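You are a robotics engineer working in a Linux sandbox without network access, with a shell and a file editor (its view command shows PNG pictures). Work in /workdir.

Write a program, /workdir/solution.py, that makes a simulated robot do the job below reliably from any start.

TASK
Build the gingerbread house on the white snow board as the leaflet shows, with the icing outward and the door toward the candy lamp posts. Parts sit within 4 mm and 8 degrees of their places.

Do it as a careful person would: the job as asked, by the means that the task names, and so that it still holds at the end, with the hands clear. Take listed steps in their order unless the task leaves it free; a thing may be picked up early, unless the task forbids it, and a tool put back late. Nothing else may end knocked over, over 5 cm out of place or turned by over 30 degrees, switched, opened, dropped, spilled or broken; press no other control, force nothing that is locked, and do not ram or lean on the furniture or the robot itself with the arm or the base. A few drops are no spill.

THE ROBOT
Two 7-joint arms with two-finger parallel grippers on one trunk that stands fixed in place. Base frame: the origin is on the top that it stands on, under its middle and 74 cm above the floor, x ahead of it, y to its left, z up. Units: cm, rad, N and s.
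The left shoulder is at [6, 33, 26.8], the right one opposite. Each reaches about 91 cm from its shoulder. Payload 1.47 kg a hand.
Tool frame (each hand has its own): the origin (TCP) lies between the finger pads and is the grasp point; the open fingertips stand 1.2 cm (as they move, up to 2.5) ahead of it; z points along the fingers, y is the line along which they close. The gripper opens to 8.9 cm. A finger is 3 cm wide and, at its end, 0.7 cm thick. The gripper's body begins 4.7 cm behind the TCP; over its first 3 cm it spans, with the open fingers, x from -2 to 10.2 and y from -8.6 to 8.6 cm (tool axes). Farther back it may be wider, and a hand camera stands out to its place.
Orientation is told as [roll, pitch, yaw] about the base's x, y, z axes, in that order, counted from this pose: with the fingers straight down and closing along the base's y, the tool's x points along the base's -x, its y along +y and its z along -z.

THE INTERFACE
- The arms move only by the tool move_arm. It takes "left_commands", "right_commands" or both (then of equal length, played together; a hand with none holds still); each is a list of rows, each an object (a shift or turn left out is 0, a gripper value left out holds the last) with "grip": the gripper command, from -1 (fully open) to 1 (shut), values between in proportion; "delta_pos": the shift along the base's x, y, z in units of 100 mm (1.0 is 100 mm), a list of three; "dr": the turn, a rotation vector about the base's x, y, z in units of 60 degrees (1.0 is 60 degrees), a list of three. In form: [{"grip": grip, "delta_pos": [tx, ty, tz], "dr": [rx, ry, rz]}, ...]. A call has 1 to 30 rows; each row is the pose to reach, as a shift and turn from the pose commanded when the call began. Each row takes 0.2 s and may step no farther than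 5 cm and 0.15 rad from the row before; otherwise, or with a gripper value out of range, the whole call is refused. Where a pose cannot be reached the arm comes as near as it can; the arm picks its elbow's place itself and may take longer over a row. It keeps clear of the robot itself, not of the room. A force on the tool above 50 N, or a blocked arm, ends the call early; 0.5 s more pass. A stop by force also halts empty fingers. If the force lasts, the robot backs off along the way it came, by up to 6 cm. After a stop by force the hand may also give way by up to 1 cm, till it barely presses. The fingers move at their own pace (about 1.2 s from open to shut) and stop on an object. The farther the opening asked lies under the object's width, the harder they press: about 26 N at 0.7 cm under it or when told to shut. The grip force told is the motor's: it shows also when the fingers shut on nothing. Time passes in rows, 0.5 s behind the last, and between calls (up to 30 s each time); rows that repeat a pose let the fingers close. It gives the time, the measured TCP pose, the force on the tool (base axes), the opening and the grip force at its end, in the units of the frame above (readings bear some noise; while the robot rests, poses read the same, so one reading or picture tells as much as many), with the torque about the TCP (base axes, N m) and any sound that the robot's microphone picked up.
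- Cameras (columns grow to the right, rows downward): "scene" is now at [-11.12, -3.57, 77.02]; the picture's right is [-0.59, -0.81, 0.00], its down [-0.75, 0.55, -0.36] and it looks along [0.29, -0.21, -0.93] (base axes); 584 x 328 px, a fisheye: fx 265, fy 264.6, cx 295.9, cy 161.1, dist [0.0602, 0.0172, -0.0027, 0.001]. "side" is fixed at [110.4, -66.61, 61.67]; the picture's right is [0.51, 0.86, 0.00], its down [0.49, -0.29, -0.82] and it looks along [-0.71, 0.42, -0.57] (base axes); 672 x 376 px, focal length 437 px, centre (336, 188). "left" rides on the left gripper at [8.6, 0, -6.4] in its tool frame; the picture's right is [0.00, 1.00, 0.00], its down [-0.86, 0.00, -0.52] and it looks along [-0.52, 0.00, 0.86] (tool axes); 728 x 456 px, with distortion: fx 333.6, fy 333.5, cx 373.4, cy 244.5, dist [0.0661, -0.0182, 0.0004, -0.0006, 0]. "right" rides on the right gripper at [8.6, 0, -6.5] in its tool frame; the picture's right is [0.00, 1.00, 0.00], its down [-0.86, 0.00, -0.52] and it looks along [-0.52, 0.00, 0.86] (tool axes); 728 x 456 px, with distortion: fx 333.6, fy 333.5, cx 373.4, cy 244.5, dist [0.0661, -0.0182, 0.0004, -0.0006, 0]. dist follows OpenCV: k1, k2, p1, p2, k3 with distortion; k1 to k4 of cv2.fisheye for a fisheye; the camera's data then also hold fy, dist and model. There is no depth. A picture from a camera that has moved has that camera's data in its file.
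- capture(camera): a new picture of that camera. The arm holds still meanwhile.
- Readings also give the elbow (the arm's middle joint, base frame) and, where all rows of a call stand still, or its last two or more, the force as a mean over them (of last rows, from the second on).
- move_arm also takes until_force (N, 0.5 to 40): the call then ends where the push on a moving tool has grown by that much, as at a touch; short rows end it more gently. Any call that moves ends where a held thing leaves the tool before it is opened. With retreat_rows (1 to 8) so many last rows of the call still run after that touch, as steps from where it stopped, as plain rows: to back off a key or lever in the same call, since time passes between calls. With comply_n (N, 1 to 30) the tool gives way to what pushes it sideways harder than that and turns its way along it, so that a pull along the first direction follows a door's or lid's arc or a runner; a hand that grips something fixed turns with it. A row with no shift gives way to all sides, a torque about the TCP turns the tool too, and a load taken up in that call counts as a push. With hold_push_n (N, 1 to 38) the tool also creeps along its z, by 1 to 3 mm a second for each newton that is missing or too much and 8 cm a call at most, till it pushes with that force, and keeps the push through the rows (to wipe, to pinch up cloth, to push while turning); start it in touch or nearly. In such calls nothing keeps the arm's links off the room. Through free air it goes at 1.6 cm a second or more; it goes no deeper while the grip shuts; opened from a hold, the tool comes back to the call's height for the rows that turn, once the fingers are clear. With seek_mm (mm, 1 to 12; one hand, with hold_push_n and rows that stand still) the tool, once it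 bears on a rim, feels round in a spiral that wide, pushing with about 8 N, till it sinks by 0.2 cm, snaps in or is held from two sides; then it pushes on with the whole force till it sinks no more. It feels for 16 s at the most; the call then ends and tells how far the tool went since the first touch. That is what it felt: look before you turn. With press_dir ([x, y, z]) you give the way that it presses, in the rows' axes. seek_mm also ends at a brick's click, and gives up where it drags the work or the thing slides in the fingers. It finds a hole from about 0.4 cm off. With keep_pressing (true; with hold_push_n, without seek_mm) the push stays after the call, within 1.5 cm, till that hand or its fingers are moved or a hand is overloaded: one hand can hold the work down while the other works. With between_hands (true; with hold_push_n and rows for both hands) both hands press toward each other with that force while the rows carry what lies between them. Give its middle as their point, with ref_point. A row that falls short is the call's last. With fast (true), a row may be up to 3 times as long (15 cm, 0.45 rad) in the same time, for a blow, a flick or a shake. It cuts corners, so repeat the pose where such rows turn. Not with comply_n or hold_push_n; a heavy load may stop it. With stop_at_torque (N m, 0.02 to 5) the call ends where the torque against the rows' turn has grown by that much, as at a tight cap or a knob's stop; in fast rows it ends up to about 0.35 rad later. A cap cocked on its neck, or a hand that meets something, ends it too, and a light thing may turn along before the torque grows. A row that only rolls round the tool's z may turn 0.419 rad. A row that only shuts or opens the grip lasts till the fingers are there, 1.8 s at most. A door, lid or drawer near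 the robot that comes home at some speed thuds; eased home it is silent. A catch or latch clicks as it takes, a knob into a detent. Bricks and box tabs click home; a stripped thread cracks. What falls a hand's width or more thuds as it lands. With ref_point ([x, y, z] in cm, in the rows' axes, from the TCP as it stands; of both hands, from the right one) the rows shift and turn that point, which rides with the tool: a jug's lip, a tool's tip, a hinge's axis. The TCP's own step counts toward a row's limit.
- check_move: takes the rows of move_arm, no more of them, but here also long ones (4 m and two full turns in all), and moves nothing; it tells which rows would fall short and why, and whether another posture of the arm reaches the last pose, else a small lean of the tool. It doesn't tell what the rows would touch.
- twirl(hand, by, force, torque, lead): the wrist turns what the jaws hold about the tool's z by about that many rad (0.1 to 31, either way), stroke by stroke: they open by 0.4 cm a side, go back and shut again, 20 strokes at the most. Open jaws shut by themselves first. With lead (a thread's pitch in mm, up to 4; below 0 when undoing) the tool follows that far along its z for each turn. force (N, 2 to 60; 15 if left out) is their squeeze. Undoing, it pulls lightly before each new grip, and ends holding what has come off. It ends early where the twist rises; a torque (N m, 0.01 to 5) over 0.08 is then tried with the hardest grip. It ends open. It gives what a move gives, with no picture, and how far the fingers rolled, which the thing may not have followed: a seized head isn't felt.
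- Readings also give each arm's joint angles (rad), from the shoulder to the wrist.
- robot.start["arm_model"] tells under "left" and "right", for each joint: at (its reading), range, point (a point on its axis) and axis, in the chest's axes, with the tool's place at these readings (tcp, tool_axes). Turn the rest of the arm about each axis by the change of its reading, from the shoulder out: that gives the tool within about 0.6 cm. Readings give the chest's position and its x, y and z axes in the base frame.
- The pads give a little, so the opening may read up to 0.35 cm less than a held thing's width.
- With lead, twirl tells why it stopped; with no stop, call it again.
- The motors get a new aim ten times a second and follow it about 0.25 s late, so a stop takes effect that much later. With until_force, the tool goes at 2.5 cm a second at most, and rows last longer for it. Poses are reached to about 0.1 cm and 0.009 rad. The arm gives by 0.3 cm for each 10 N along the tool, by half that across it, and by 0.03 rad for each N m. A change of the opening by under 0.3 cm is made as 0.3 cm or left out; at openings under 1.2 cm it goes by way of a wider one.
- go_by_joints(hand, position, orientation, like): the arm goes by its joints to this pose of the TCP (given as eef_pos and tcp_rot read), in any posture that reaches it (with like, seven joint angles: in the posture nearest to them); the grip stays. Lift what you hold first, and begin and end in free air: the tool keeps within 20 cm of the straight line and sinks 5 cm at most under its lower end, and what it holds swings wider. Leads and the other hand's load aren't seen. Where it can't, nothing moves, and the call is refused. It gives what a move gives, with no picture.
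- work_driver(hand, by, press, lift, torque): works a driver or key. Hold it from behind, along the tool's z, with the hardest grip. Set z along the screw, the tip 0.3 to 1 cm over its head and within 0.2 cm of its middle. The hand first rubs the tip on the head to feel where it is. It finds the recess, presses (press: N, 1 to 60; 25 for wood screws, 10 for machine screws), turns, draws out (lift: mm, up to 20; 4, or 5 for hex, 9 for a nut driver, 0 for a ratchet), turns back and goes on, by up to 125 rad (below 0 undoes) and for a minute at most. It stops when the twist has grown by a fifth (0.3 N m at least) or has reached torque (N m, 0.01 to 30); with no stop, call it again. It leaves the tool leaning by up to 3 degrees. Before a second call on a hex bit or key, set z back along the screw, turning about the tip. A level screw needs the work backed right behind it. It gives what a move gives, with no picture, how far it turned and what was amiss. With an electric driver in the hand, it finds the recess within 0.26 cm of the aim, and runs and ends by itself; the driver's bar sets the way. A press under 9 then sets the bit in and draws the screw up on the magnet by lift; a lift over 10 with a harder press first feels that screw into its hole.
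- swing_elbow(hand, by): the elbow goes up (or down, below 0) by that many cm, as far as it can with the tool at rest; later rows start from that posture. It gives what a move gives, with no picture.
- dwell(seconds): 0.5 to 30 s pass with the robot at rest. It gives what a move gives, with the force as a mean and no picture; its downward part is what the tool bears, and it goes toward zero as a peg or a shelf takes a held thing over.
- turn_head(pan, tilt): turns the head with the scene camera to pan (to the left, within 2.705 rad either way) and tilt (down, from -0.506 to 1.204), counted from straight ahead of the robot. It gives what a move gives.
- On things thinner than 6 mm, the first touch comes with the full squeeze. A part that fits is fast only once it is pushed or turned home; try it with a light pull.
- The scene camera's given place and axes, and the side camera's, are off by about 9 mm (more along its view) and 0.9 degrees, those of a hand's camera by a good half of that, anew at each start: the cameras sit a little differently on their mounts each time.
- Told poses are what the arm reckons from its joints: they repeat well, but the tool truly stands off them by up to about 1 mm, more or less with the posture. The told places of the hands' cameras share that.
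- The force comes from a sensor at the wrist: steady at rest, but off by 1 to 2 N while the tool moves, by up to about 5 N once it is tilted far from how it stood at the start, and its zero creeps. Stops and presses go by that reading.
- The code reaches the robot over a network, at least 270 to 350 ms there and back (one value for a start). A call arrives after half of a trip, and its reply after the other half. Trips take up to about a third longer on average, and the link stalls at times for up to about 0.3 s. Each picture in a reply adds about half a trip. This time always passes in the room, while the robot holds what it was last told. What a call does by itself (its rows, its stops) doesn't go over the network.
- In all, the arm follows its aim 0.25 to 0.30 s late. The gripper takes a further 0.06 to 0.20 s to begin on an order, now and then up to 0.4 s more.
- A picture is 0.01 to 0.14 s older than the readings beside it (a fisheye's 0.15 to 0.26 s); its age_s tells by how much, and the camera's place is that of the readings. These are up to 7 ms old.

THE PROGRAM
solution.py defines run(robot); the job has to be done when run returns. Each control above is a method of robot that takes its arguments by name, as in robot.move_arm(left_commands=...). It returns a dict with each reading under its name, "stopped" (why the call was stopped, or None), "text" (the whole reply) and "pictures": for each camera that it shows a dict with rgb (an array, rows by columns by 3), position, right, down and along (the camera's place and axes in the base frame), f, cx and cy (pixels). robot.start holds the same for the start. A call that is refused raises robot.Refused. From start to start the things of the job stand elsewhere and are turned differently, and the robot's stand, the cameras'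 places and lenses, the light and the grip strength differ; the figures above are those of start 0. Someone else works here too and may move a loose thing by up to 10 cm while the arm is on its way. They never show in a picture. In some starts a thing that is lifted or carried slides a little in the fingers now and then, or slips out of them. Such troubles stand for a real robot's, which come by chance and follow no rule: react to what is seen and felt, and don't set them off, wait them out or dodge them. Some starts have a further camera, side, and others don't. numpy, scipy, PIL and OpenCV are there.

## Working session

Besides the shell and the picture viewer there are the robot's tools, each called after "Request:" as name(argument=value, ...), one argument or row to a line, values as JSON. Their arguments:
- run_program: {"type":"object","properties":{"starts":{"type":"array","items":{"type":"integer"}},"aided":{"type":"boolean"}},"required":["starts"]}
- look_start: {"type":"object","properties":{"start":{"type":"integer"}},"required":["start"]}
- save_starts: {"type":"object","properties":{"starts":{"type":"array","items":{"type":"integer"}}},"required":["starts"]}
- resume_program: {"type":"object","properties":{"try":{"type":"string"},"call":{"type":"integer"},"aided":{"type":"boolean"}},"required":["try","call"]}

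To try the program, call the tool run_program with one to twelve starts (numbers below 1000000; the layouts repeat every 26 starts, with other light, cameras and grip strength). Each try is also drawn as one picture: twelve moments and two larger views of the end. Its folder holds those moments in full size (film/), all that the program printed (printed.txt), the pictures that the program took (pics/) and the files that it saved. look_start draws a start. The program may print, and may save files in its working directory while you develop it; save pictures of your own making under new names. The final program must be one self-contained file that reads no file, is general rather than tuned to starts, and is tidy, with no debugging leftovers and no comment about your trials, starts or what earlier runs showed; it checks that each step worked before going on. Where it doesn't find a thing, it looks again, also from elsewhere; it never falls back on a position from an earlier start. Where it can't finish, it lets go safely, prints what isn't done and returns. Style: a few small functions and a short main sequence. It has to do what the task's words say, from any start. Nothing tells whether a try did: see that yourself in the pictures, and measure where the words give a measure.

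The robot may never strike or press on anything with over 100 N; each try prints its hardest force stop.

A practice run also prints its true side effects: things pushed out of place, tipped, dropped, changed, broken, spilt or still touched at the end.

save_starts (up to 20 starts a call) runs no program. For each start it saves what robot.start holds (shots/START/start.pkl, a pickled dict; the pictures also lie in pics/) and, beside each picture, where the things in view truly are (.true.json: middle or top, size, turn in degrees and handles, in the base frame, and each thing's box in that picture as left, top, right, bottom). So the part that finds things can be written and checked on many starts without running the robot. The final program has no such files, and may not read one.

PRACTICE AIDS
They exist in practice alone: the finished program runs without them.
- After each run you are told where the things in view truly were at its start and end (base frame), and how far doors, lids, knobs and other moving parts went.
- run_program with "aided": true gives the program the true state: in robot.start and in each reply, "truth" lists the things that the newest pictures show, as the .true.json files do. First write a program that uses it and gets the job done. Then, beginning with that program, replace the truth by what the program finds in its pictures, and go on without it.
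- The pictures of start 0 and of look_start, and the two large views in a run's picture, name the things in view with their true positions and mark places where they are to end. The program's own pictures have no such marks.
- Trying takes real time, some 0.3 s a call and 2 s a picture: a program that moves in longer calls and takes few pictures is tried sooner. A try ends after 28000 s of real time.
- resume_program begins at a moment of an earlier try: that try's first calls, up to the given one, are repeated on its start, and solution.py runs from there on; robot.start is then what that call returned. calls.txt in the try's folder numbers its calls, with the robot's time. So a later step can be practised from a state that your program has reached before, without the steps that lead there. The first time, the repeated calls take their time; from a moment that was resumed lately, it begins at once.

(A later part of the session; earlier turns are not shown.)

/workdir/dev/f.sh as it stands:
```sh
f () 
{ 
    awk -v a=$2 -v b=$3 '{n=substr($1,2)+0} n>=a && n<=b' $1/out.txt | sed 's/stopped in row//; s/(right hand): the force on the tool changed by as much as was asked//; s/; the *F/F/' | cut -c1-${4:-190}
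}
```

```bash
cd /workdir/runs; source ../dev/f.sh; (f 022_start263 270 331 130; echo; f 022_start267 123 156 130; echo; f 022_start267 251 298 130) | grep -E "track lamp|load|LOWER|gauged|board|track side|^$" | cut -d']' -f2- | sed 's/ttilt/tt/; s/track //' | awk '/board/{b=$0; sub(/.*ERR/,"B",b); sub(/ tt.*/,"",b); next} {print $0, (/load/?b:"")}' | cut -c1-125
```

```text
   lamp (39, 60) at(11.7 -11.7 2.9) tilt 0 ERR(-0.0 0.2 0.1) tt 0 
   lamp (39, 60) at(11.7 -11.7 2.9) tilt 0 ERR(-0.0 0.2 0.1) tt 0 
   lamp (28, 62) at(11.8 -11.7 2.9) tilt 1 ERR(0.1 0.2 0.1) tt 0 
   lamp (62, 120) at(11.7 -11.7 2.9) tilt 1 ERR(0.0 0.2 0.1) tt 0 
   load at(44.5 -27.8 8.4) tilt 0 ERR(-0.0 -0.3 0.1) tt 1 grip (-0.07 -0.11 5.05) (0.23 0.13 -0.97) w 1.56 17.8 B(0.0 -0.1 0.
   gauged grip (-0.07 -0.11 5.15) 
   load at(46.3 -27.7 5.8) tilt 0 ERR(-0.1 -0.2 0.1) tt 1 grip (-0.07 -0.11 5.15) (0.23 0.13 -0.97) w 1.56 17.1 B(-0.0 -0.1 0
 LOWER False (0.02 0.01 1.08) 
   load at(44.4 -27.9 8.8) tilt 0 ERR(0.0 -0.2 0.0) tt 2 grip (-0.07 -0.11 5.15) (0.23 0.13 -0.97) w 1.56 17.8 B(-0.0 -0.0 0.
   gauged grip (-0.07 -0.11 5.12) 
   load at(46.4 -27.7 5.8) tilt 0 ERR(-0.0 -0.1 0.1) tt 1 grip (-0.07 -0.11 5.12) (0.23 0.13 -0.97) w 1.56 17.8 B(0.0 -0.1 0.
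 LOWER False (0.06 -0.04 1.06) 
   load at(44.4 -27.9 8.8) tilt 0 ERR(0.0 -0.2 0.1) tt 2 grip (-0.07 -0.11 5.12) (0.23 0.13 -0.97) w 1.56 18.1 B(0.0 -0.0 0.1
   gauged grip (-0.07 -0.11 5.12) 
   load at(46.3 -27.7 5.7) tilt 0 ERR(-0.1 -0.1 -0.0) tt 2 grip (-0.07 -0.11 5.12) (0.23 0.13 -0.97) w 1.56 18.1 B(0.0 -0.1 0
 LOWER False (0.01 -0.03 1.25) 
   load at(44.4 -27.8 9.0) tilt 0 ERR(-0.1 -0.2 0.0) tt 2 grip (-0.07 -0.11 5.12) (0.23 0.13 -0.97) w 1.56 18.0 B(-0.1 -0.0 0
   gauged grip (-0.07 -0.11 5.10) 
   load at(46.4 -27.7 5.7) tilt 0 ERR(-0.0 -0.2 0.1) tt 2 grip (-0.07 -0.11 5.10) (0.23 0.13 -0.97) w 1.56 18.0 B(-0.1 -0.0 0
 LOWER True (0.02 0.03 0.04) 
 
   side (58, 71) at(23.6 -23.7 4.1) tilt 0 ERR(0.1 -0.1 -0.1) tt 0 
   side (58, 71) at(23.6 -23.7 4.1) tilt 0 ERR(0.1 -0.1 -0.1) tt 0 
   side (62, 68) at(23.6 -23.6 4.1) tilt 0 ERR(0.1 -0.0 -0.1) tt 0 
   side (117, 146) at(23.6 -23.6 4.1) tilt 0 ERR(0.1 -0.0 -0.1) tt 0 
   load at(45.3 -15.9 14.4) tilt 0 ERR(-0.0 -0.0 -0.0) tt 0 grip (-0.00 -0.00 5.10) (-0.21 -0.00 -0.98) w 0.59 25.3 B(0.0 -0.
   gauged grip (-0.00 -0.00 4.96) 
   load at(45.3 -15.9 6.1) tilt 0 ERR(0.0 -0.0 0.6) tt 2 grip (-0.00 -0.00 4.96) (-0.21 -0.00 -0.98) w 0.59 24.6 B(0.0 -0.2 0
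 LOWER False (-0.01 -0.01 0.57) 
   load at(45.3 -16.1 8.7) tilt 0 ERR(0.1 0.0 0.6) tt 1 grip (-0.00 -0.00 4.96) (-0.21 -0.00 -0.98) w 0.59 25.1 B(0.0 -0.2 0.
   gauged grip (-0.00 -0.00 5.47) 
   load at(45.3 -16.1 6.1) tilt 0 ERR(0.1 0.0 0.0) tt 0 grip (-0.00 -0.00 5.47) (-0.21 -0.00 -0.98) w 0.59 25.1 B(0.0 -0.2 0.
 LOWER True (-0.02 0.04 0.06) 
 
   lamp (38, 53) at(32.7 -24.9 2.8) tilt 4 ERR(-0.0 -0.1 0.0) tt 0 
   lamp (38, 53) at(32.7 -24.9 2.8) tilt 4 ERR(-0.0 -0.1 0.0) tt 0 
   lamp (36, 54) at(32.7 -24.9 2.8) tilt 4 ERR(-0.0 -0.1 0.0) tt 0 
   lamp (65, 107) at(32.7 -24.9 2.8) tilt 5 ERR(-0.0 -0.1 0.0) tt 0 
   load at(50.9 -27.1 8.5) tilt 0 ERR(-0.0 0.0 0.1) tt 5 grip (-0.05 -0.02 6.14) (-0.00 0.00 -1.00) w 1.55 15.5 B(-0.0 -0.1 0
   gauged grip (-0.05 -0.02 6.12) 
   load at(52.7 -26.7 5.8) tilt 0 ERR(-0.0 0.1 0.1) tt 5 grip (-0.05 -0.02 6.12) (-0.00 0.00 -1.00) w 1.55 15.7 B(0.0 -0.1 0.
 LOWER False (0.00 -0.04 1.22) 
   load at(50.8 -27.1 9.0) tilt 0 ERR(0.1 0.0 0.1) tt 5 grip (-0.05 -0.02 6.12) (-0.00 0.00 -1.00) w 1.55 15.7 B(0.0 -0.1 0.1
   gauged grip (-0.05 -0.02 6.11) 
   load at(52.7 -26.6 5.7) tilt 0 ERR(-0.0 0.1 -0.0) tt 5 grip (-0.05 -0.02 6.11) (-0.00 0.00 -1.00) w 1.55 15.6 B(0.0 -0.1 0
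 LOWER False (0.10 -0.03 1.18) 
   load at(50.9 -27.1 8.9) tilt 0 ERR(0.1 0.1 0.0) tt 6 grip (-0.05 -0.02 6.11) (-0.00 0.00 -1.00) w 1.59 15.5 B(-0.0 -0.1 0.
   gauged grip (-0.05 -0.02 6.09) 
   load at(52.7 -26.7 5.7) tilt 0 ERR(0.1 0.1 0.0) tt 6 grip (-0.05 -0.02 6.09) (-0.00 0.00 -1.00) w 1.59 15.8 B(0.0 -0.1 0.1
 LOWER True (0.01 -0.05 0.04) 
```

Request:
run_program(
  starts=[286,291,296,299,301,310],
  aided=true,
)

```text
start 286: the program ran to its end; ended at 1002 s after 430 calls; force stops 0; side effects: none; picture: runs/023_start286/film.png
truly, at the start (base frame, cm): white snow board middle [50.2, -19.8, 1.2], turned -14.0 degrees; gingerbread window gable middle [23.5, -6.8, 6.5], turned 0.0 degrees; gingerbread door gable middle [23.5, -12.4, 6.5], turned 0.0 degrees; gingerbread side wall middle [23.5, -18.0, 4.2], turned 0.0 degrees; gingerbread side wall middle [23.5, -23.6, 4.2], turned 0.0 degrees; gingerbread roof middle [75.9, -10.2, 2.3], turned 86.0 degrees; gingerbread roof middle [75.2, -21.7, 2.3], turned 86.0 degrees; peppermint ridge stick middle [74.6, -30.7, 2.3], turned 86.0 degrees; candy lamp post middle [22.4, -33.2, 2.8], turned -145.0 degrees; candy lamp post middle [34.7, -24.9, 1.1], turned 130.0 degrees; iced fir cookie middle [23.5, -29.2, 4.4], turned 0.0 degrees; gingerbread leaflet middle [50.8, 10.9, 13.3], turned 5.0 degrees; gingerbread rack middle [23.5, -18.0, 1.2], turned 0.0 degrees
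truly, at the end (base frame, cm): white snow board middle [50.1, -19.7, 1.2], turned -14.0 degrees; gingerbread window gable middle [52.1, -11.9, 6.7], turned 166.0 degrees; gingerbread door gable middle [49.4, -22.6, 6.7], turned -14.0 degrees; gingerbread side wall middle [55.8, -18.4, 4.4], turned 76.0 degrees; gingerbread side wall middle [45.7, -16.1, 4.4], turned -104.0 degrees; gingerbread roof middle [54.8, -18.3, 10.7], turned -14.0 degrees; gingerbread roof middle [46.7, -16.4, 10.7], turned 166.0 degrees; peppermint ridge stick middle [50.8, -17.3, 13.1], turned 166.0 degrees; candy lamp post middle [45.5, -26.6, 4.0], turned 146.0 degrees; candy lamp post middle [50.9, -27.9, 4.0], turned -87.0 degrees; iced fir cookie middle [56.1, -28.6, 4.6], turned -14.0 degrees; gingerbread rack middle [23.5, -18.0, 1.2], turned 0.0 degrees; gingerbread leaflet middle [50.8, 10.9, 13.3], turned 5.0 degrees; roof board middle [75.3, -19.5, 1.1], turned -4.0 degrees
right lamp post: a part has moved
The house is built.

start 291: the program ran to its end; ended at 876 s after 368 calls; force stops 0; side effects: none; picture: runs/023_start291/film.png
truly, at the start (base frame, cm): white snow board middle [48.5, -18.0, 1.2], turned 9.0 degrees; gingerbread window gable middle [23.5, -6.8, 6.5], turned 0.0 degrees; gingerbread door gable middle [23.5, -12.4, 6.5], turned 0.0 degrees; gingerbread side wall middle [23.5, -18.0, 4.2], turned 0.0 degrees; gingerbread side wall middle [23.5, -23.6, 4.2], turned 0.0 degrees; gingerbread roof middle [72.5, -8.6, 2.3], turned 90.0 degrees; gingerbread roof middle [72.5, -20.2, 2.3], turned 90.0 degrees; peppermint ridge stick middle [72.5, -29.2, 2.3], turned 90.0 degrees; candy lamp post middle [10.4, -14.8, 2.8],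 turned 92.0 degrees; candy lamp post middle [34.8, -27.3, 0.7], turned 66.0 degrees; iced fir cookie middle [23.5, -29.2, 4.4], turned 0.0 degrees; gingerbread leaflet middle [48.9, 10.1, 13.3], turned -1.0 degrees; gingerbread rack middle [23.5, -18.0, 1.2], turned 0.0 degrees
truly, at the end (base frame, cm): white snow board middle [48.7, -18.0, 1.2], turned 9.0 degrees; gingerbread window gable middle [47.5, -10.1, 6.7], turned -171.0 degrees; gingerbread door gable middle [49.1, -20.9, 6.7], turned 9.0 degrees; gingerbread side wall middle [53.4, -14.7, 4.4], turned 99.0 degrees; gingerbread side wall middle [43.2, -16.4, 4.4], turned -81.0 degrees; gingerbread roof middle [52.4, -14.9, 10.7], turned 9.0 degrees; gingerbread roof middle [44.2, -16.1, 10.7], turned -171.0 degrees; peppermint ridge stick middle [48.3, -15.5, 13.1], turned -171.0 degrees; candy lamp post middle [47.0, -26.1, 4.0], turned -70.0 degrees; candy lamp post middle [52.6, -25.3, 4.0], turned 8.0 degrees; iced fir cookie middle [57.7, -23.9, 4.6], turned 9.0 degrees; gingerbread rack middle [23.5, -18.0, 1.2], turned 0.0 degrees; gingerbread leaflet middle [48.9, 10.1, 13.3], turned -1.0 degrees; roof board middle [72.5, -18.0, 1.1], turned 0.0 degrees
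The house is built.

start 296: the program ran to its end; ended at 919 s after 375 calls; force stops 0; side effects: none; picture: runs/023_start296/film.png
truly, at the start (base frame, cm): white snow board middle [49.9, -20.2, 1.2], turned -9.0 degrees; gingerbread window gable middle [23.5, -6.8, 6.5], turned 0.0 degrees; gingerbread door gable middle [23.5, -12.4, 6.5], turned 0.0 degrees; gingerbread side wall middle [23.5, -18.0, 4.2], turned 0.0 degrees; gingerbread side wall middle [23.5, -23.6, 4.2], turned 0.0 degrees; gingerbread roof middle [76.1, -10.0, 2.3], turned 85.0 degrees; gingerbread roof middle [75.2, -21.6, 2.3], turned 85.0 degrees; peppermint ridge stick middle [74.4, -30.6, 2.3], turned 85.0 degrees; candy lamp post middle [17.7, -15.2, 3.8], turned -60.0 degrees; candy lamp post middle [34.7, -26.8, 1.2], turned 83.0 degrees; iced fir cookie middle [23.5, -29.2, 4.4], turned 0.0 degrees; gingerbread leaflet middle [42.0, 10.0, 13.3], turned 6.0 degrees; gingerbread rack middle [23.5, -18.0, 1.2], turned 0.0 degrees; roof board middle [75.3, -19.4, 1.1], turned -5.0 degrees
truly, at the end (base frame, cm): white snow board middle [49.9, -20.2, 1.2], turned -9.0 degrees; gingerbread window gable middle [49.5, -23.1, 6.7], turned -9.0 degrees; gingerbread door gable middle [51.1, -12.3, 6.7], turned 171.0 degrees; gingerbread side wall middle [55.5, -18.5, 4.4], turned 81.0 degrees; gingerbread side wall middle [45.2, -16.8, 4.4], turned -99.0 degrees; gingerbread roof middle [54.4, -18.4, 10.7], turned -9.0 degrees; gingerbread roof middle [46.2, -17.0, 10.7], turned 171.0 degrees; peppermint ridge stick middle [50.3, -17.8, 13.1], turned 171.0 degrees; candy lamp post middle [45.9, -27.4, 4.0], turned 148.0 degrees; candy lamp post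 middle [51.5, -28.3, 4.0], turned 166.0 degrees; iced fir cookie middle [56.7, -28.5, 4.6], turned -9.0 degrees; gingerbread rack middle [23.5, -18.0, 1.2], turned 0.0 degrees; gingerbread leaflet middle [42.0, 10.0, 13.3], turned 6.0 degrees; roof board middle [75.3, -19.4, 1.1], turned -5.0 degrees
The house is built.

start 299: the program ran to its end; ended at 939 s after 395 calls; force stops 0; side effects: none; picture: runs/023_start299/film.png
truly, at the start (base frame, cm): white snow board middle [47.8, -17.4, 1.2], turned -2.0 degrees; gingerbread window gable middle [23.5, -6.8, 6.5], turned 0.0 degrees; gingerbread door gable middle [23.5, -12.4, 6.5], turned 0.0 degrees; gingerbread side wall middle [23.5, -18.0, 4.2], turned 0.0 degrees; gingerbread side wall middle [23.5, -23.6, 4.2], turned 0.0 degrees; gingerbread roof middle [77.5, -1.2, 1.9], turned 94.0 degrees; gingerbread roof middle [72.5, -20.2, 2.3], turned 90.0 degrees; peppermint ridge stick middle [72.5, -29.2, 2.3], turned 90.0 degrees; candy lamp post middle [15.7, -21.5, 3.8], turned -105.0 degrees; candy lamp post middle [34.7, -18.2, 1.4], turned 119.0 degrees; iced fir cookie middle [23.5, -29.2, 4.4], turned 0.0 degrees; gingerbread leaflet middle [46.5, 10.3, 13.3], turned 1.0 degrees; gingerbread rack middle [23.5, -18.0, 1.2], turned 0.0 degrees
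truly, at the end (base frame, cm): white snow board middle [47.8, -17.4, 1.2], turned -2.0 degrees; gingerbread window gable middle [48.1, -9.6, 6.7], turned 178.0 degrees; gingerbread door gable middle [47.7, -20.5, 6.7], turned -2.0 degrees; gingerbread side wall middle [53.1, -15.2, 4.4], turned 88.0 degrees; gingerbread side wall middle [42.7, -14.8, 4.4], turned -92.0 degrees; gingerbread roof middle [52.0, -15.1, 10.7], turned -2.0 degrees; gingerbread roof middle [43.8, -14.7, 10.7], turned 178.0 degrees; peppermint ridge stick middle [47.9, -15.0, 13.1], turned 178.0 degrees; candy lamp post middle [44.7, -25.1, 4.0], turned 125.0 degrees; candy lamp post middle [50.3, -25.4, 4.0], turned -59.0 degrees; iced fir cookie middle [55.5, -24.9, 4.6], turned -2.0 degrees; gingerbread rack middle [23.5, -18.0, 1.2], turned 0.0 degrees; gingerbread leaflet middle [46.5, 10.3, 13.3], turned 1.0 degrees; roof board middle [72.5, -18.0, 1.1], turned 0.0 degrees
The house is built.

start 301: the program ran to its end; ended at 1631 s after 821 calls; force stops 0; side effects: none; picture: runs/023_start301/film.png
truly, at the start (base frame, cm): white snow board middle [49.3, -17.3, 1.2], turned 18.0 degrees; gingerbread window gable middle [23.5, -6.8, 6.5], turned 0.0 degrees; gingerbread door gable middle [23.5, -12.4, 6.5], turned 0.0 degrees; gingerbread side wall middle [23.5, -18.0, 4.2], turned 0.0 degrees; gingerbread side wall middle [23.5, -23.6, 4.2], turned 0.0 degrees; gingerbread roof middle [76.0, -10.3, 2.3], turned 85.0 degrees; gingerbread roof middle [75.0, -21.9, 2.3], turned 85.0 degrees; peppermint ridge stick middle [74.3, -30.9, 2.3], turned 85.0 degrees; candy lamp post middle [12.2, -23.9, 0.7], turned -88.0 degrees; candy lamp post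 middle [34.8, -23.0, 0.7], turned -97.0 degrees; iced fir cookie middle [23.5, -29.2, 4.4], turned 0.0 degrees; gingerbread leaflet middle [42.7, 11.2, 13.3], turned 6.0 degrees; gingerbread rack middle [23.5, -18.0, 1.2], turned 0.0 degrees
truly, at the end (base frame, cm): white snow board middle [49.1, -17.3, 1.2], turned 18.0 degrees; gingerbread window gable middle [46.7, -9.7, 6.7], turned -162.0 degrees; gingerbread door gable middle [50.0, -20.2, 6.7], turned 18.0 degrees; gingerbread side wall middle [53.2, -13.4, 4.4], turned 108.0 degrees; gingerbread side wall middle [43.5, -16.5, 4.4], turned -72.0 degrees; gingerbread roof middle [52.3, -13.7, 10.7], turned 18.0 degrees; gingerbread roof middle [44.4, -16.2, 10.7], turned -162.0 degrees; peppermint ridge stick middle [48.3, -15.0, 13.1], turned -162.0 degrees; candy lamp post middle [12.2, -23.9, 0.7], turned -88.0 degrees; candy lamp post middle [54.1, -23.9, 4.0], turned -138.0 degrees; iced fir cookie middle [23.5, -29.2, 4.4], turned 0.0 degrees; gingerbread rack middle [23.5, -18.0, 1.2], turned 0.0 degrees; gingerbread leaflet middle [42.7, 11.2, 13.3], turned 6.0 degrees; roof board middle [75.2, -19.7, 1.1], turned -5.0 degrees
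left lamp post: no part for it is within reach
left lamp post: no part for it is within reach
left lamp post: no part for it is within reach
left lamp post: no part for it is within reach
left lamp post: no part for it is within reach
left lamp post: no part for it is within reach
left lamp post: no part for it is within reach
left lamp post: no part for it is within reach
Not done: left lamp post, fir

start 310: the program ran to its end; ended at 920 s after 395 calls; force stops 0; side effects: none; picture: runs/023_start310/film.png
truly, at the start (base frame, cm): white snow board middle [51.3, -20.4, 1.2], turned -3.0 degrees; gingerbread window gable middle [23.5, -6.8, 6.5], turned 0.0 degrees; gingerbread door gable middle [23.5, -12.4, 6.5], turned 0.0 degrees; gingerbread side wall middle [23.5, -18.0, 4.2], turned 0.0 degrees; gingerbread side wall middle [23.5, -23.6, 4.2], turned 0.0 degrees; gingerbread roof middle [76.2, -9.6, 2.3], turned 86.0 degrees; gingerbread roof middle [75.4, -21.2, 2.3], turned 86.0 degrees; peppermint ridge stick middle [74.7, -30.2, 2.3], turned 86.0 degrees; candy lamp post middle [12.0, -18.3, 2.8], turned 75.0 degrees; candy lamp post middle [34.8, -25.0, 0.7], turned 88.0 degrees; iced fir cookie middle [23.5, -29.2, 4.4], turned 0.0 degrees; gingerbread leaflet middle [37.6, 9.9, 13.3], turned -1.0 degrees; gingerbread rack middle [23.5, -18.0, 1.2], turned 0.0 degrees
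truly, at the end (base frame, cm): white snow board middle [51.0, -20.5, 1.2], turned -3.0 degrees; gingerbread window gable middle [51.4, -12.5, 6.7], turned 176.0 degrees; gingerbread door gable middle [50.8, -23.5, 6.7], turned -3.0 degrees; gingerbread side wall middle [56.3, -18.2, 4.4], turned 87.0 degrees; gingerbread side wall middle [45.9, -17.6, 4.4], turned -93.0 degrees; gingerbread roof middle [55.3, -18.2, 10.7], turned -3.0 degrees; gingerbread roof middle [47.0, -17.6, 10.7], turned 177.0 degrees; peppermint ridge stick middle [51.1, -18.0, 13.1], turned -3.0 degrees; candy lamp post middle [47.7, -28.1, 4.0], turned -69.0 degrees; candy lamp post middle [53.3, -28.4, 4.0], turned -116.0 degrees; iced fir cookie middle [58.5, -28.1, 4.6], turned -4.0 degrees; gingerbread rack middle [23.5, -18.0, 1.2], turned 0.0 degrees; gingerbread leaflet middle [37.6, 9.9, 13.3], turned -1.0 degrees; roof board middle [75.5, -19.0, 1.1], turned -4.0 degrees
The house is built.
```

```bash
cd /workdir/dev; cat src/a_*.py src/b_*.py src/c_*.py
```

```text
"""Builds the gingerbread house with the right arm, guided by its hand camera.

Every thing is a union of coloured convex solids. These models are fitted to the edges in the
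pictures, and they tell where the hand has room. Poses are 4 x 4 matrices; units are cm and degrees.
"""
import functools
import heapq
import itertools
from collections import Counter, namedtuple

import cv2
import numpy as np
from numpy.linalg import inv, norm
from scipy import ndimage
from scipy.spatial import ConvexHull

ANY, WHITE, DARK, GINGER, BLUE, RED, YELLOW, GREEN, GRIPPER = 0, *(1 << n for n in range(8))

# ---------------------------------------------------------------- geometry


def move(x=0., y=0., z=0.):
    pose = np.eye(4)
    pose[:3, 3] = x, y, z
    return pose


def turn(x=0., y=0., z=0.):
    pose = np.eye(4)
    pose[:3, :3] = cv2.Rodrigues(np.radians([x, y, z]))[0]
    return pose


def up(pose, height):
    return move(z=height) @ pose


def rotvec(pose):
    return np.degrees(cv2.Rodrigues(pose[:3, :3])[0].ravel())


def apply(pose, points):
    return np.asarray(points) @ pose[:3, :3].T + pose[:3, 3]


def unit(vectors):
    return vectors / (norm(vectors, axis=-1, keepdims=True) + 1e-12)


def angle_of(cosine):
    return np.degrees(np.arccos(np.clip(cosine, -1, 1)))


def box(xs, ys, zs):
    """Corners of a box; a single number stands for plus and minus that much."""
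    return np.array(list(itertools.product(*[s if np.ndim(s) else (-s, s) for s in (xs, ys, zs)])), float)


def bevelled(xs, ys, zs):
    """Corners of a box with bevelled top edges."""
    inward = np.array([.2, -.2])
    return np.vstack([box(xs, ys, (zs[0], zs[1] - .2)), box(xs + inward, ys + inward, zs)])


def plate(half_outline, ys=(-.35, .35), sides=(-1, 1)):
    """Corners of an upright plate, from its outline (x, z) on one side of the middle."""
    return np.array([(s * x, y, z) for x, z in half_outline for s in sides for y in ys], float)


def rod(profile, x=0., y=0., facets=12):
    """Corners of an upright round thing, from its profile (radius, z)."""
    angles = (np.arange(facets) + .5) * 2 * np.pi / facets
    return np.array([(x + r * np.cos(a), y + r * np.sin(a), z) for r, z in profile for a in angles])


class Shape:
    """A union of convex solids, each given as (colour, corners)."""

    def __init__(self, *solids):
        planes, edges, marks = [], [], []
        for colour, corners in solids:
            first = len(edges)
            hull = ConvexHull(corners)
            planes.append(np.unique(hull.equations.round(4) + 0., axis=0))
            for i, k in np.argwhere(hull.neighbors > np.arange(len(hull.neighbors))[:, None]):
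                normals = hull.equations[[i, hull.neighbors[i, k]], :3]
                if normals[0] @ normals[1] < .999:
                    a, b = corners[np.delete(hull.simplices[i], k)]
                    count = int(1 + 3 * norm(b - a) ** .6)
                    edges += [(a + (b - a) * (j + .5) / count, unit(b - a), *normals) for j in range(count)]
            marks += [(*(.8 * edge[0] + .2 * corners.mean(0)), colour & ~(WHITE | DARK)) for edge in edges[first::4]]
        self.planes = np.vstack(planes).astype(np.float32)
        self.firsts = np.cumsum([0] + [len(p) for p in planes[:-1]])
        self.colours = np.array([colour for colour, _ in solids])
        self.edges, self.marks = np.array(edges), np.array(marks)
        corners = np.vstack([corners for _, corners in solids])
        self.middle = (corners.min(0) + corners.max(0)) / 2
        self.radius = norm(corners - self.middle, axis=1).max()

    def cast(self, origin, rays):
        """Distance, colour and normal of the first face that each ray meets."""
        slope = self.planes[:, :3] @ rays.T.astype(np.float32) + np.float32(1e-9)
        depth = -(self.planes @ np.float32([*origin, 1]))[:, None] / slope
        front = np.where(slope < 0, depth, -np.inf)
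        enter = np.maximum.reduceat(front, self.firsts)
        leave = np.minimum.reduceat(np.where(slope > 0, depth, np.inf), self.firsts)
        enter[(enter > leave) | (enter < 0)] = np.inf
        first = enter.min(0)
        return first, self.colours[enter.argmin(0)], self.planes[(front == first).argmax(0), :3]

    def distance(self, points):
        """About how far each point lies outside the shape (below 0 inside)."""
        heights = self.planes[:, :3] @ points.T.astype(np.float32) + self.planes[:, 3:]
        return np.maximum.reduceat(heights, self.firsts).min(0)


# ---------------------------------------------------------------- the things

HSV_RANGES = [  # hue in degrees, saturation and value from 0 to 1
    (WHITE, (0, 360), (0, .25), (.33, 1)),
    (DARK, (0, 360), (0, 1), (0, .36)),
    (GINGER, (6, 27), (.3, 1), (.04, 1)),
    (BLUE, (190, 230), (.25, 1), (.08, 1)),
    (RED, (-25, 7), (.25, 1), (.12, 1)),
    (YELLOW, (38, 65), (.58, 1), (.13, 1)),
    (YELLOW, (45, 65), (.33, 1), (.5, 1)),
    (GREEN, (85, 175), (.22, 1), (.08, 1)),
]
FACE = (-.4, 0)  # icing lies on a wall's -y side
GABLE = [(GINGER, box(5.48, .345, (0, 3.95))), (GINGER, plate([(5.48, 3.95), (7.09, 5.29), (.3, 11)]))] + [
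    (GINGER, plate([(7.09, 5.29), (7.72, 6.06), (7.24, 6.47), (6.58, 5.69)], sides=[s])) for s in (-1, 1)]
WINDOW_GABLE = Shape(*GABLE, (YELLOW | WHITE, box(1.8, FACE, (3.2, 6.9))))
DOOR_GABLE = Shape(*GABLE, (RED | WHITE, plate([(1.6, .6), (1.6, 4.7), (1.15, 5.65), (0, 6.15)], FACE)))
SIDE_WALL = Shape((GINGER, box(4.98, .345, (0, 6.28))),
                  *[(YELLOW | WHITE, box((s, s * 3.6), FACE, (2.25, 5))) for s in (-1, 1)])
TIERS = np.array([[(2.6, 1.6), (1.25, 3.3)], [(2, 3.3), (.9, 4.9)], [(1.4, 4.9), (.2, 6.5)]])
FIR = Shape((GINGER, box(.97, .345, (0, 1.6))), (GINGER, plate([(.2, 6.5), (0, 6.8)])),
            *[(GINGER, plate(tier)) for tier in TIERS],
            *[(GREEN, plate(tier - (.2, 0), (-.37, .37))) for tier in TIERS])
ROOF = Shape((GINGER, box(4.14, 6.79, (0, .68))), (RED, rod([(1.04, .6), (1.01, 2), (.6, 2.45)])),
             *[(YELLOW, rod([(.46, .65), (.3, .9)], 0, y, 8)) for y in (-4.2, 4.2)])
STICK = Shape((RED | WHITE, apply(turn(x=90), rod([(.61, -6.48), (.61, 6.48)]))))
LAMP = Shape((GREEN | WHITE | DARK, rod([(.48, 0), (.48, 4.05)])),
             (YELLOW, rod([(.81, 4.05), (.81, 5.05), (.35, 5.5)])))
SOCKETS, SLOT = [(2.8, -7.8), (-2.8, -7.8)], (8, -7.2)
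BOARD = Shape(
    (WHITE, bevelled((-11.48, 11.48), (-10.48, 10.48), (.85, 1.26))), (ANY, box(11.48, 10.48, (0, .85))),
    (DARK, box(5.53, (-3.33, 8.33), (1.2, 2.24))), (WHITE, bevelled((-4.75, 4.75), (-2.54, 7.54), (1.2, 2.5))),
    *[(WHITE, bevelled(xs, (-4.1, 9.1), (1.2, 2.44))) for xs in ((-6.35, -5.53), (5.53, 6.35))],
    *[(WHITE, bevelled((-6.35, 6.35), ys, (1.2, 2.44))) for ys in ((-4.1, -3.33), (8.33, 9.1))],
    *[(GINGER, rod([(.59, 1.1), (.59, 1.28)], *at)) for at in ((0, -5.4), (.2, -7.1), (-.2, -8.8))],
    *[(WHITE, rod([(1.1, 1.2), (1.1, 2.34)], *at)) for at in SOCKETS],
    *[(DARK, rod([(.53, 2), (.53, 2.35)], *at)) for at in SOCKETS],
    (WHITE, box(1.8, 1.15, (1.2, 2.24)) + (*SLOT, 0)), (DARK, box(1.01, .38, (2, 2.25)) + (*SLOT, 0)))
RACK_SLOTS = (11.2, 5.6, 0, -5.6, -11.2)
RACK = Shape((ANY, box(8.5, 13.75, (0, .99))), (BLUE, box(7.9, 13.15, (.5, 1))),
             *[(ANY, box(4 if y > -9 else 1.6, (y + s * .5, y + s), (.9, 2.33)))
               for y in RACK_SLOTS for s in (-1, 1)],
             *[(ANY, rod([(1.15, .9), (1.15, 2.25)], x, -11.8, 8)) for x in (-6.6, 6.6)])
TRAY = Shape((ANY, box(8.5, 14.25, (0, .99))), (BLUE, box(7.9, 13.65, (.5, 1))),
             *[(ANY, box((x - .4, x + .4), (-12.7, -9.7), (.9, 2.05))) for x in (-4, 4)])
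FIXTURES = Shape((ANY, box((-20, 120), 80, (-10, 0))), (ANY, rod([(5.5, 0), (5.5, 70)])),  # table, mast, arm's foot
                 (ANY, rod([(6.3, 0), (6.3, 1.3)], 6, -33)), (ANY, rod([(5, 0), (5, 30)], 6, -33)))
TIP = 2.5  # nearly shut fingertips stand this far ahead of the TCP


@functools.cache
def gripper(width, with_camera=True):
    """The hand in its tool frame, opened to this width."""
    gap, tip = width / 2, np.sqrt(30.25 - (width / 2 - .9) ** 2) - 3
    solids = [np.vstack([box(2.2, 5.2, (-4.7, -6)), box(3.6, 4.8, (-15, -16))]), box(3.7, 3.7, (-16, -30))]
    for s in (-1, 1):
        solids += [box(1.5, (s * gap, s * (gap + .65)), (tip - 1, tip)),
                   box(1.5, (s * gap, s * (gap + 1.3)), (tip - 7, tip - 1)),
                   np.array([(x, s * (gap + y), tip - z) for x in (-.6, .6)
                             for y, z in ((1.3, 4.1), (5.1, 6.3), (4.6, 8), (1.3, 6))])]
    return Shape(*[(GRIPPER, corners) for corners in solids + with_camera * [box((2, 10.8), 1.3, (-6.4, -9.7))]])


class Thing:
    """A shape at a pose; the pose is None while the thing isn't found."""

    def __init__(self, shape, pose=None):
        self.shape, self.pose = shape, pose

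    def middle(self):
        return apply(self.pose, self.shape.middle)

    def encloses(self, point):
        return norm(point - self.middle()) < 1 or self.shape.distance(apply(inv(self.pose), [point]))[0] < 0

    def gap(self, other):
        """About how much room there is between the two things."""
        apart = norm(self.middle() - other.middle()) - self.shape.radius - other.shape.radius
        return apart if apart > 3 else min(b.shape.distance(apply(inv(b.pose) @ a.pose, a.shape.edges[:, 0])).min()
                                           for a, b in ((self, other), (other, self)))


# ---------------------------------------------------------------- vision

SIDE = 2.5  # the colours of an edge are read this many pixels to either side of it


def colour_classes(rgb):
    hue, saturation, value = cv2.split(cv2.cvtColor(rgb, cv2.COLOR_RGB2HSV))
    classes = np.zeros(hue.shape, np.uint8)
    for colour, h, s, v in HSV_RANGES:
        classes[((hue - h[0]) % 360 <= h[1] - h[0]) & (s[0] <= saturation) & (saturation <= s[1])
                & (v[0] <= value) & (value <= v[1])] |= colour
    return classes


class View:
    """A picture of the hand camera; mount is that camera's offset from its told place."""

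    def __init__(self, picture, hand, mount):
        self.rgb = cv2.GaussianBlur(np.float32(picture["rgb"] / 255), (0, 0), .7)
        self.classes = colour_classes(self.rgb)
        self.lens = np.array([[picture["f"], 0, picture["cx"]], [0, picture["fy"], picture["cy"]], [0, 0, 1]])
        self.dist = np.array(picture["dist"], float)
        axes = np.transpose([picture["right"], picture["down"], picture["along"]])
        self.told = move(*picture["position"]) @ turn(*rotvec(axes))
        self.pose, self.hand = self.told @ mount, hand

    def project(self, points, pose=None):
        x, y, z = apply(inv(self.pose if pose is None else pose), points).T
        z = np.maximum(z, .4 * np.hypot(x, y) + 1e-6)
        x, y, (k1, k2, p1, p2) = x / z, y / z, self.dist[:4]
        r = x * x + y * y
        gain = 1 + k1 * r + k2 * r * r + 2 * p1 * y + 2 * p2 * x
        return np.transpose([x * gain + p2 * r, y * gain + p1 * r]) * self.lens.diagonal()[:2] + self.lens[:2, 2]

    def rays(self, pixels):
        flat = cv2.undistortPoints(np.float64(pixels).reshape(-1, 1, 2), self.lens, self.dist)[:, 0]
        return unit(np.c_[flat, np.ones(len(flat))]) @ self.pose[:3, :3].T

    def shows(self, pixels, margin=5):
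        return ((pixels > margin) & (pixels < np.array(self.classes.shape[::-1]) - 1 - margin)).all(-1)

    def classes_at(self, points):
        """The colour classes seen at these points, 0 outside the picture."""
        pixels = self.project(points).round().astype(int)
        shown = self.shows(pixels)
        return self.classes[pixels[:, 1] * shown, pixels[:, 0] * shown] * shown, shown

    def expect(self, pixels, things):
        """Distance, colour and normal of what the things would show at these pixels."""
        rays, eye = self.rays(pixels), self.pose[:3, 3]
        depth, colour, normal = np.full(len(rays), np.inf), np.zeros(len(rays), int), np.zeros(rays.shape)
        for thing in (self.hand, *things):
            near = np.flatnonzero(norm(np.cross(thing.middle() - eye, rays), axis=1) < thing.shape.radius)
            if len(near):
                back = inv(thing.pose)
                d, c, n = thing.shape.cast(apply(back, eye), rays[near] @ back[:3, :3].T)
                first = d < depth[near]
                near = near[first]
                depth[near], colour[near], normal[near] = d[first], c[first], n[first] @ thing.pose[:3, :3].T
        return depth, colour, normal

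    def edges(self, thing, others):
        """Points on the thing's edges that should show: place, pixel, normal, the two sides' colours."""
        eye, edges = self.pose[:3, 3], thing.shape.edges
        facing = np.einsum("nkj,nj->nk", edges[:, 2:], apply(inv(thing.pose), eye) - edges[:, 0]) > 0
        sharp = (edges[:, 2] * edges[:, 3]).sum(1) < .6
        edges = edges[(facing.sum(1) == 1) | (facing.all(1) & sharp)]
        edges = edges[self.shows(self.project(apply(thing.pose, edges[:, 0])))]
        if not len(edges):
            return None
        points = apply(thing.pose, edges[:, 0])
        pixels = self.project(points)
        across = unit(self.project(apply(thing.pose, edges[:, 0] + .01 * edges[:, 1])) - pixels)[:, ::-1] * (1, -1)
        probes = np.vstack([pixels - SIDE * across, pixels + SIDE * across, pixels])
        depth, colour, normal = (np.split(a, 3) for a in self.expect(probes, [thing, *others]))
        crease = (colour[0] == GINGER) & ((normal[0] * normal[1]).sum(1) < .8)
        keep = ((colour[0] != colour[1]) | crease) & (depth[2] > norm(points - eye, axis=1) - .03)
        keep &= (colour[0] != GRIPPER) & (colour[1] != GRIPPER)
        return [a[keep] for a in (edges[:, 0], pixels, across, colour[0], colour[1])] if keep.any() else None

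    def match(self, pixels, across, before, after, reach):
        """How far across each expected edge a real one with the right colours lies (nan for none)."""
        steps = np.arange(-reach - 1., reach + 2)

        def sample(image, shift, how):
            at = np.float32(pixels[:, None] + across[:, None] * (steps + shift)[:, None])
            return cv2.remap(image, at, None, how, borderMode=cv2.BORDER_REPLICATE)

        def fits(shift, own, other):
            seen = sample(self.classes, shift, cv2.INTER_NEAREST)
            return np.where(own[:, None] == ANY, seen & other[:, None] == 0, seen & own[:, None] > 0)

        contrast = norm(sample(self.rgb, .7, cv2.INTER_LINEAR) - sample(self.rgb, -.7, cv2.INTER_LINEAR), axis=2)
        left, mid, right = contrast[:, :-2], contrast[:, 1:-1], contrast[:, 2:]
        good = (mid > left) & (mid >= right) & (mid > .025)
        good &= (fits(-SIDE, before, after) & fits(SIDE, after, before))[:, 1:-1]
        offsets = steps[1:-1] + (right - left) / np.maximum(4 * mid - 2 * left - 2 * right, 1e-6)
        merit = np.where(good, np.minimum(mid, .15) / (1 + (2 * offsets / reach) ** 2), 0)
        return np.where(good.any(1), offsets[np.arange(len(pixels)), merit.argmax(1)], np.nan)


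def nudge(x):
    """A small shift (x[:3]), turn (x[3:6]) and stretch along y (x[6])."""
    return move(*x[:3]) @ turn(*x[3:6]) @ np.diag([1, 1 + x[6], 1, 1])


def fit(thing, views, others, spread, reaches=(12, 9, 5, 3), pivot=None, mount_spread=(0,) * 6):
    """Moves the thing until its edges lie on the pictures'; gives how many do, and of how many.

    spread tells how far it may be off along and about its own axes, mount_spread the same for the camera.
    """
    spread = np.array([*spread, 0][:7] + [*mount_spread, 0], float)
    free, total = np.diag(spread)[spread > 0], 0
    pivot = move(*thing.shape.middle) if pivot is None else inv(thing.pose) @ pivot
    for reach in reaches:
        found = [(view, edges) for view in views if (edges := view.edges(thing, others))]
        if not found:
            return 0, 0
        misses = np.concatenate([view.match(*edges[1:], reach) for view, edges in found])

        def shifts(x):
            pose = thing.pose @ pivot @ nudge(x) @ inv(pivot)
            return np.concatenate([((view.project(apply(pose, e[0]), view.pose @ nudge(x[7:])) - e[1]) * e[2]).sum(1)
                                   for view, e in found])

        ok = ~np.isnan(misses)
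        slopes, misses = np.transpose([shifts(x * 1e-3) * 1e3 for x in free])[ok], misses[ok]
        step = np.zeros(len(free))
        for scale in np.geomspace(reach, max(reach / 6, .6), 6):
            weighted = slopes.T / (1 + ((misses - slopes @ step) / scale) ** 2) ** 2 / (2 * scale) ** 2
            step = np.linalg.solve(weighted @ slopes + np.eye(len(free)), weighted @ misses - total)
        total, x = total + step, step @ free
        thing.pose = thing.pose @ pivot @ nudge(x) @ inv(pivot)
        for view in views if any(mount_spread) else ():
            view.pose = view.pose @ nudge(x[7:])
    return int((abs(misses - slopes @ step) < 1.5).sum()), len(ok)
```

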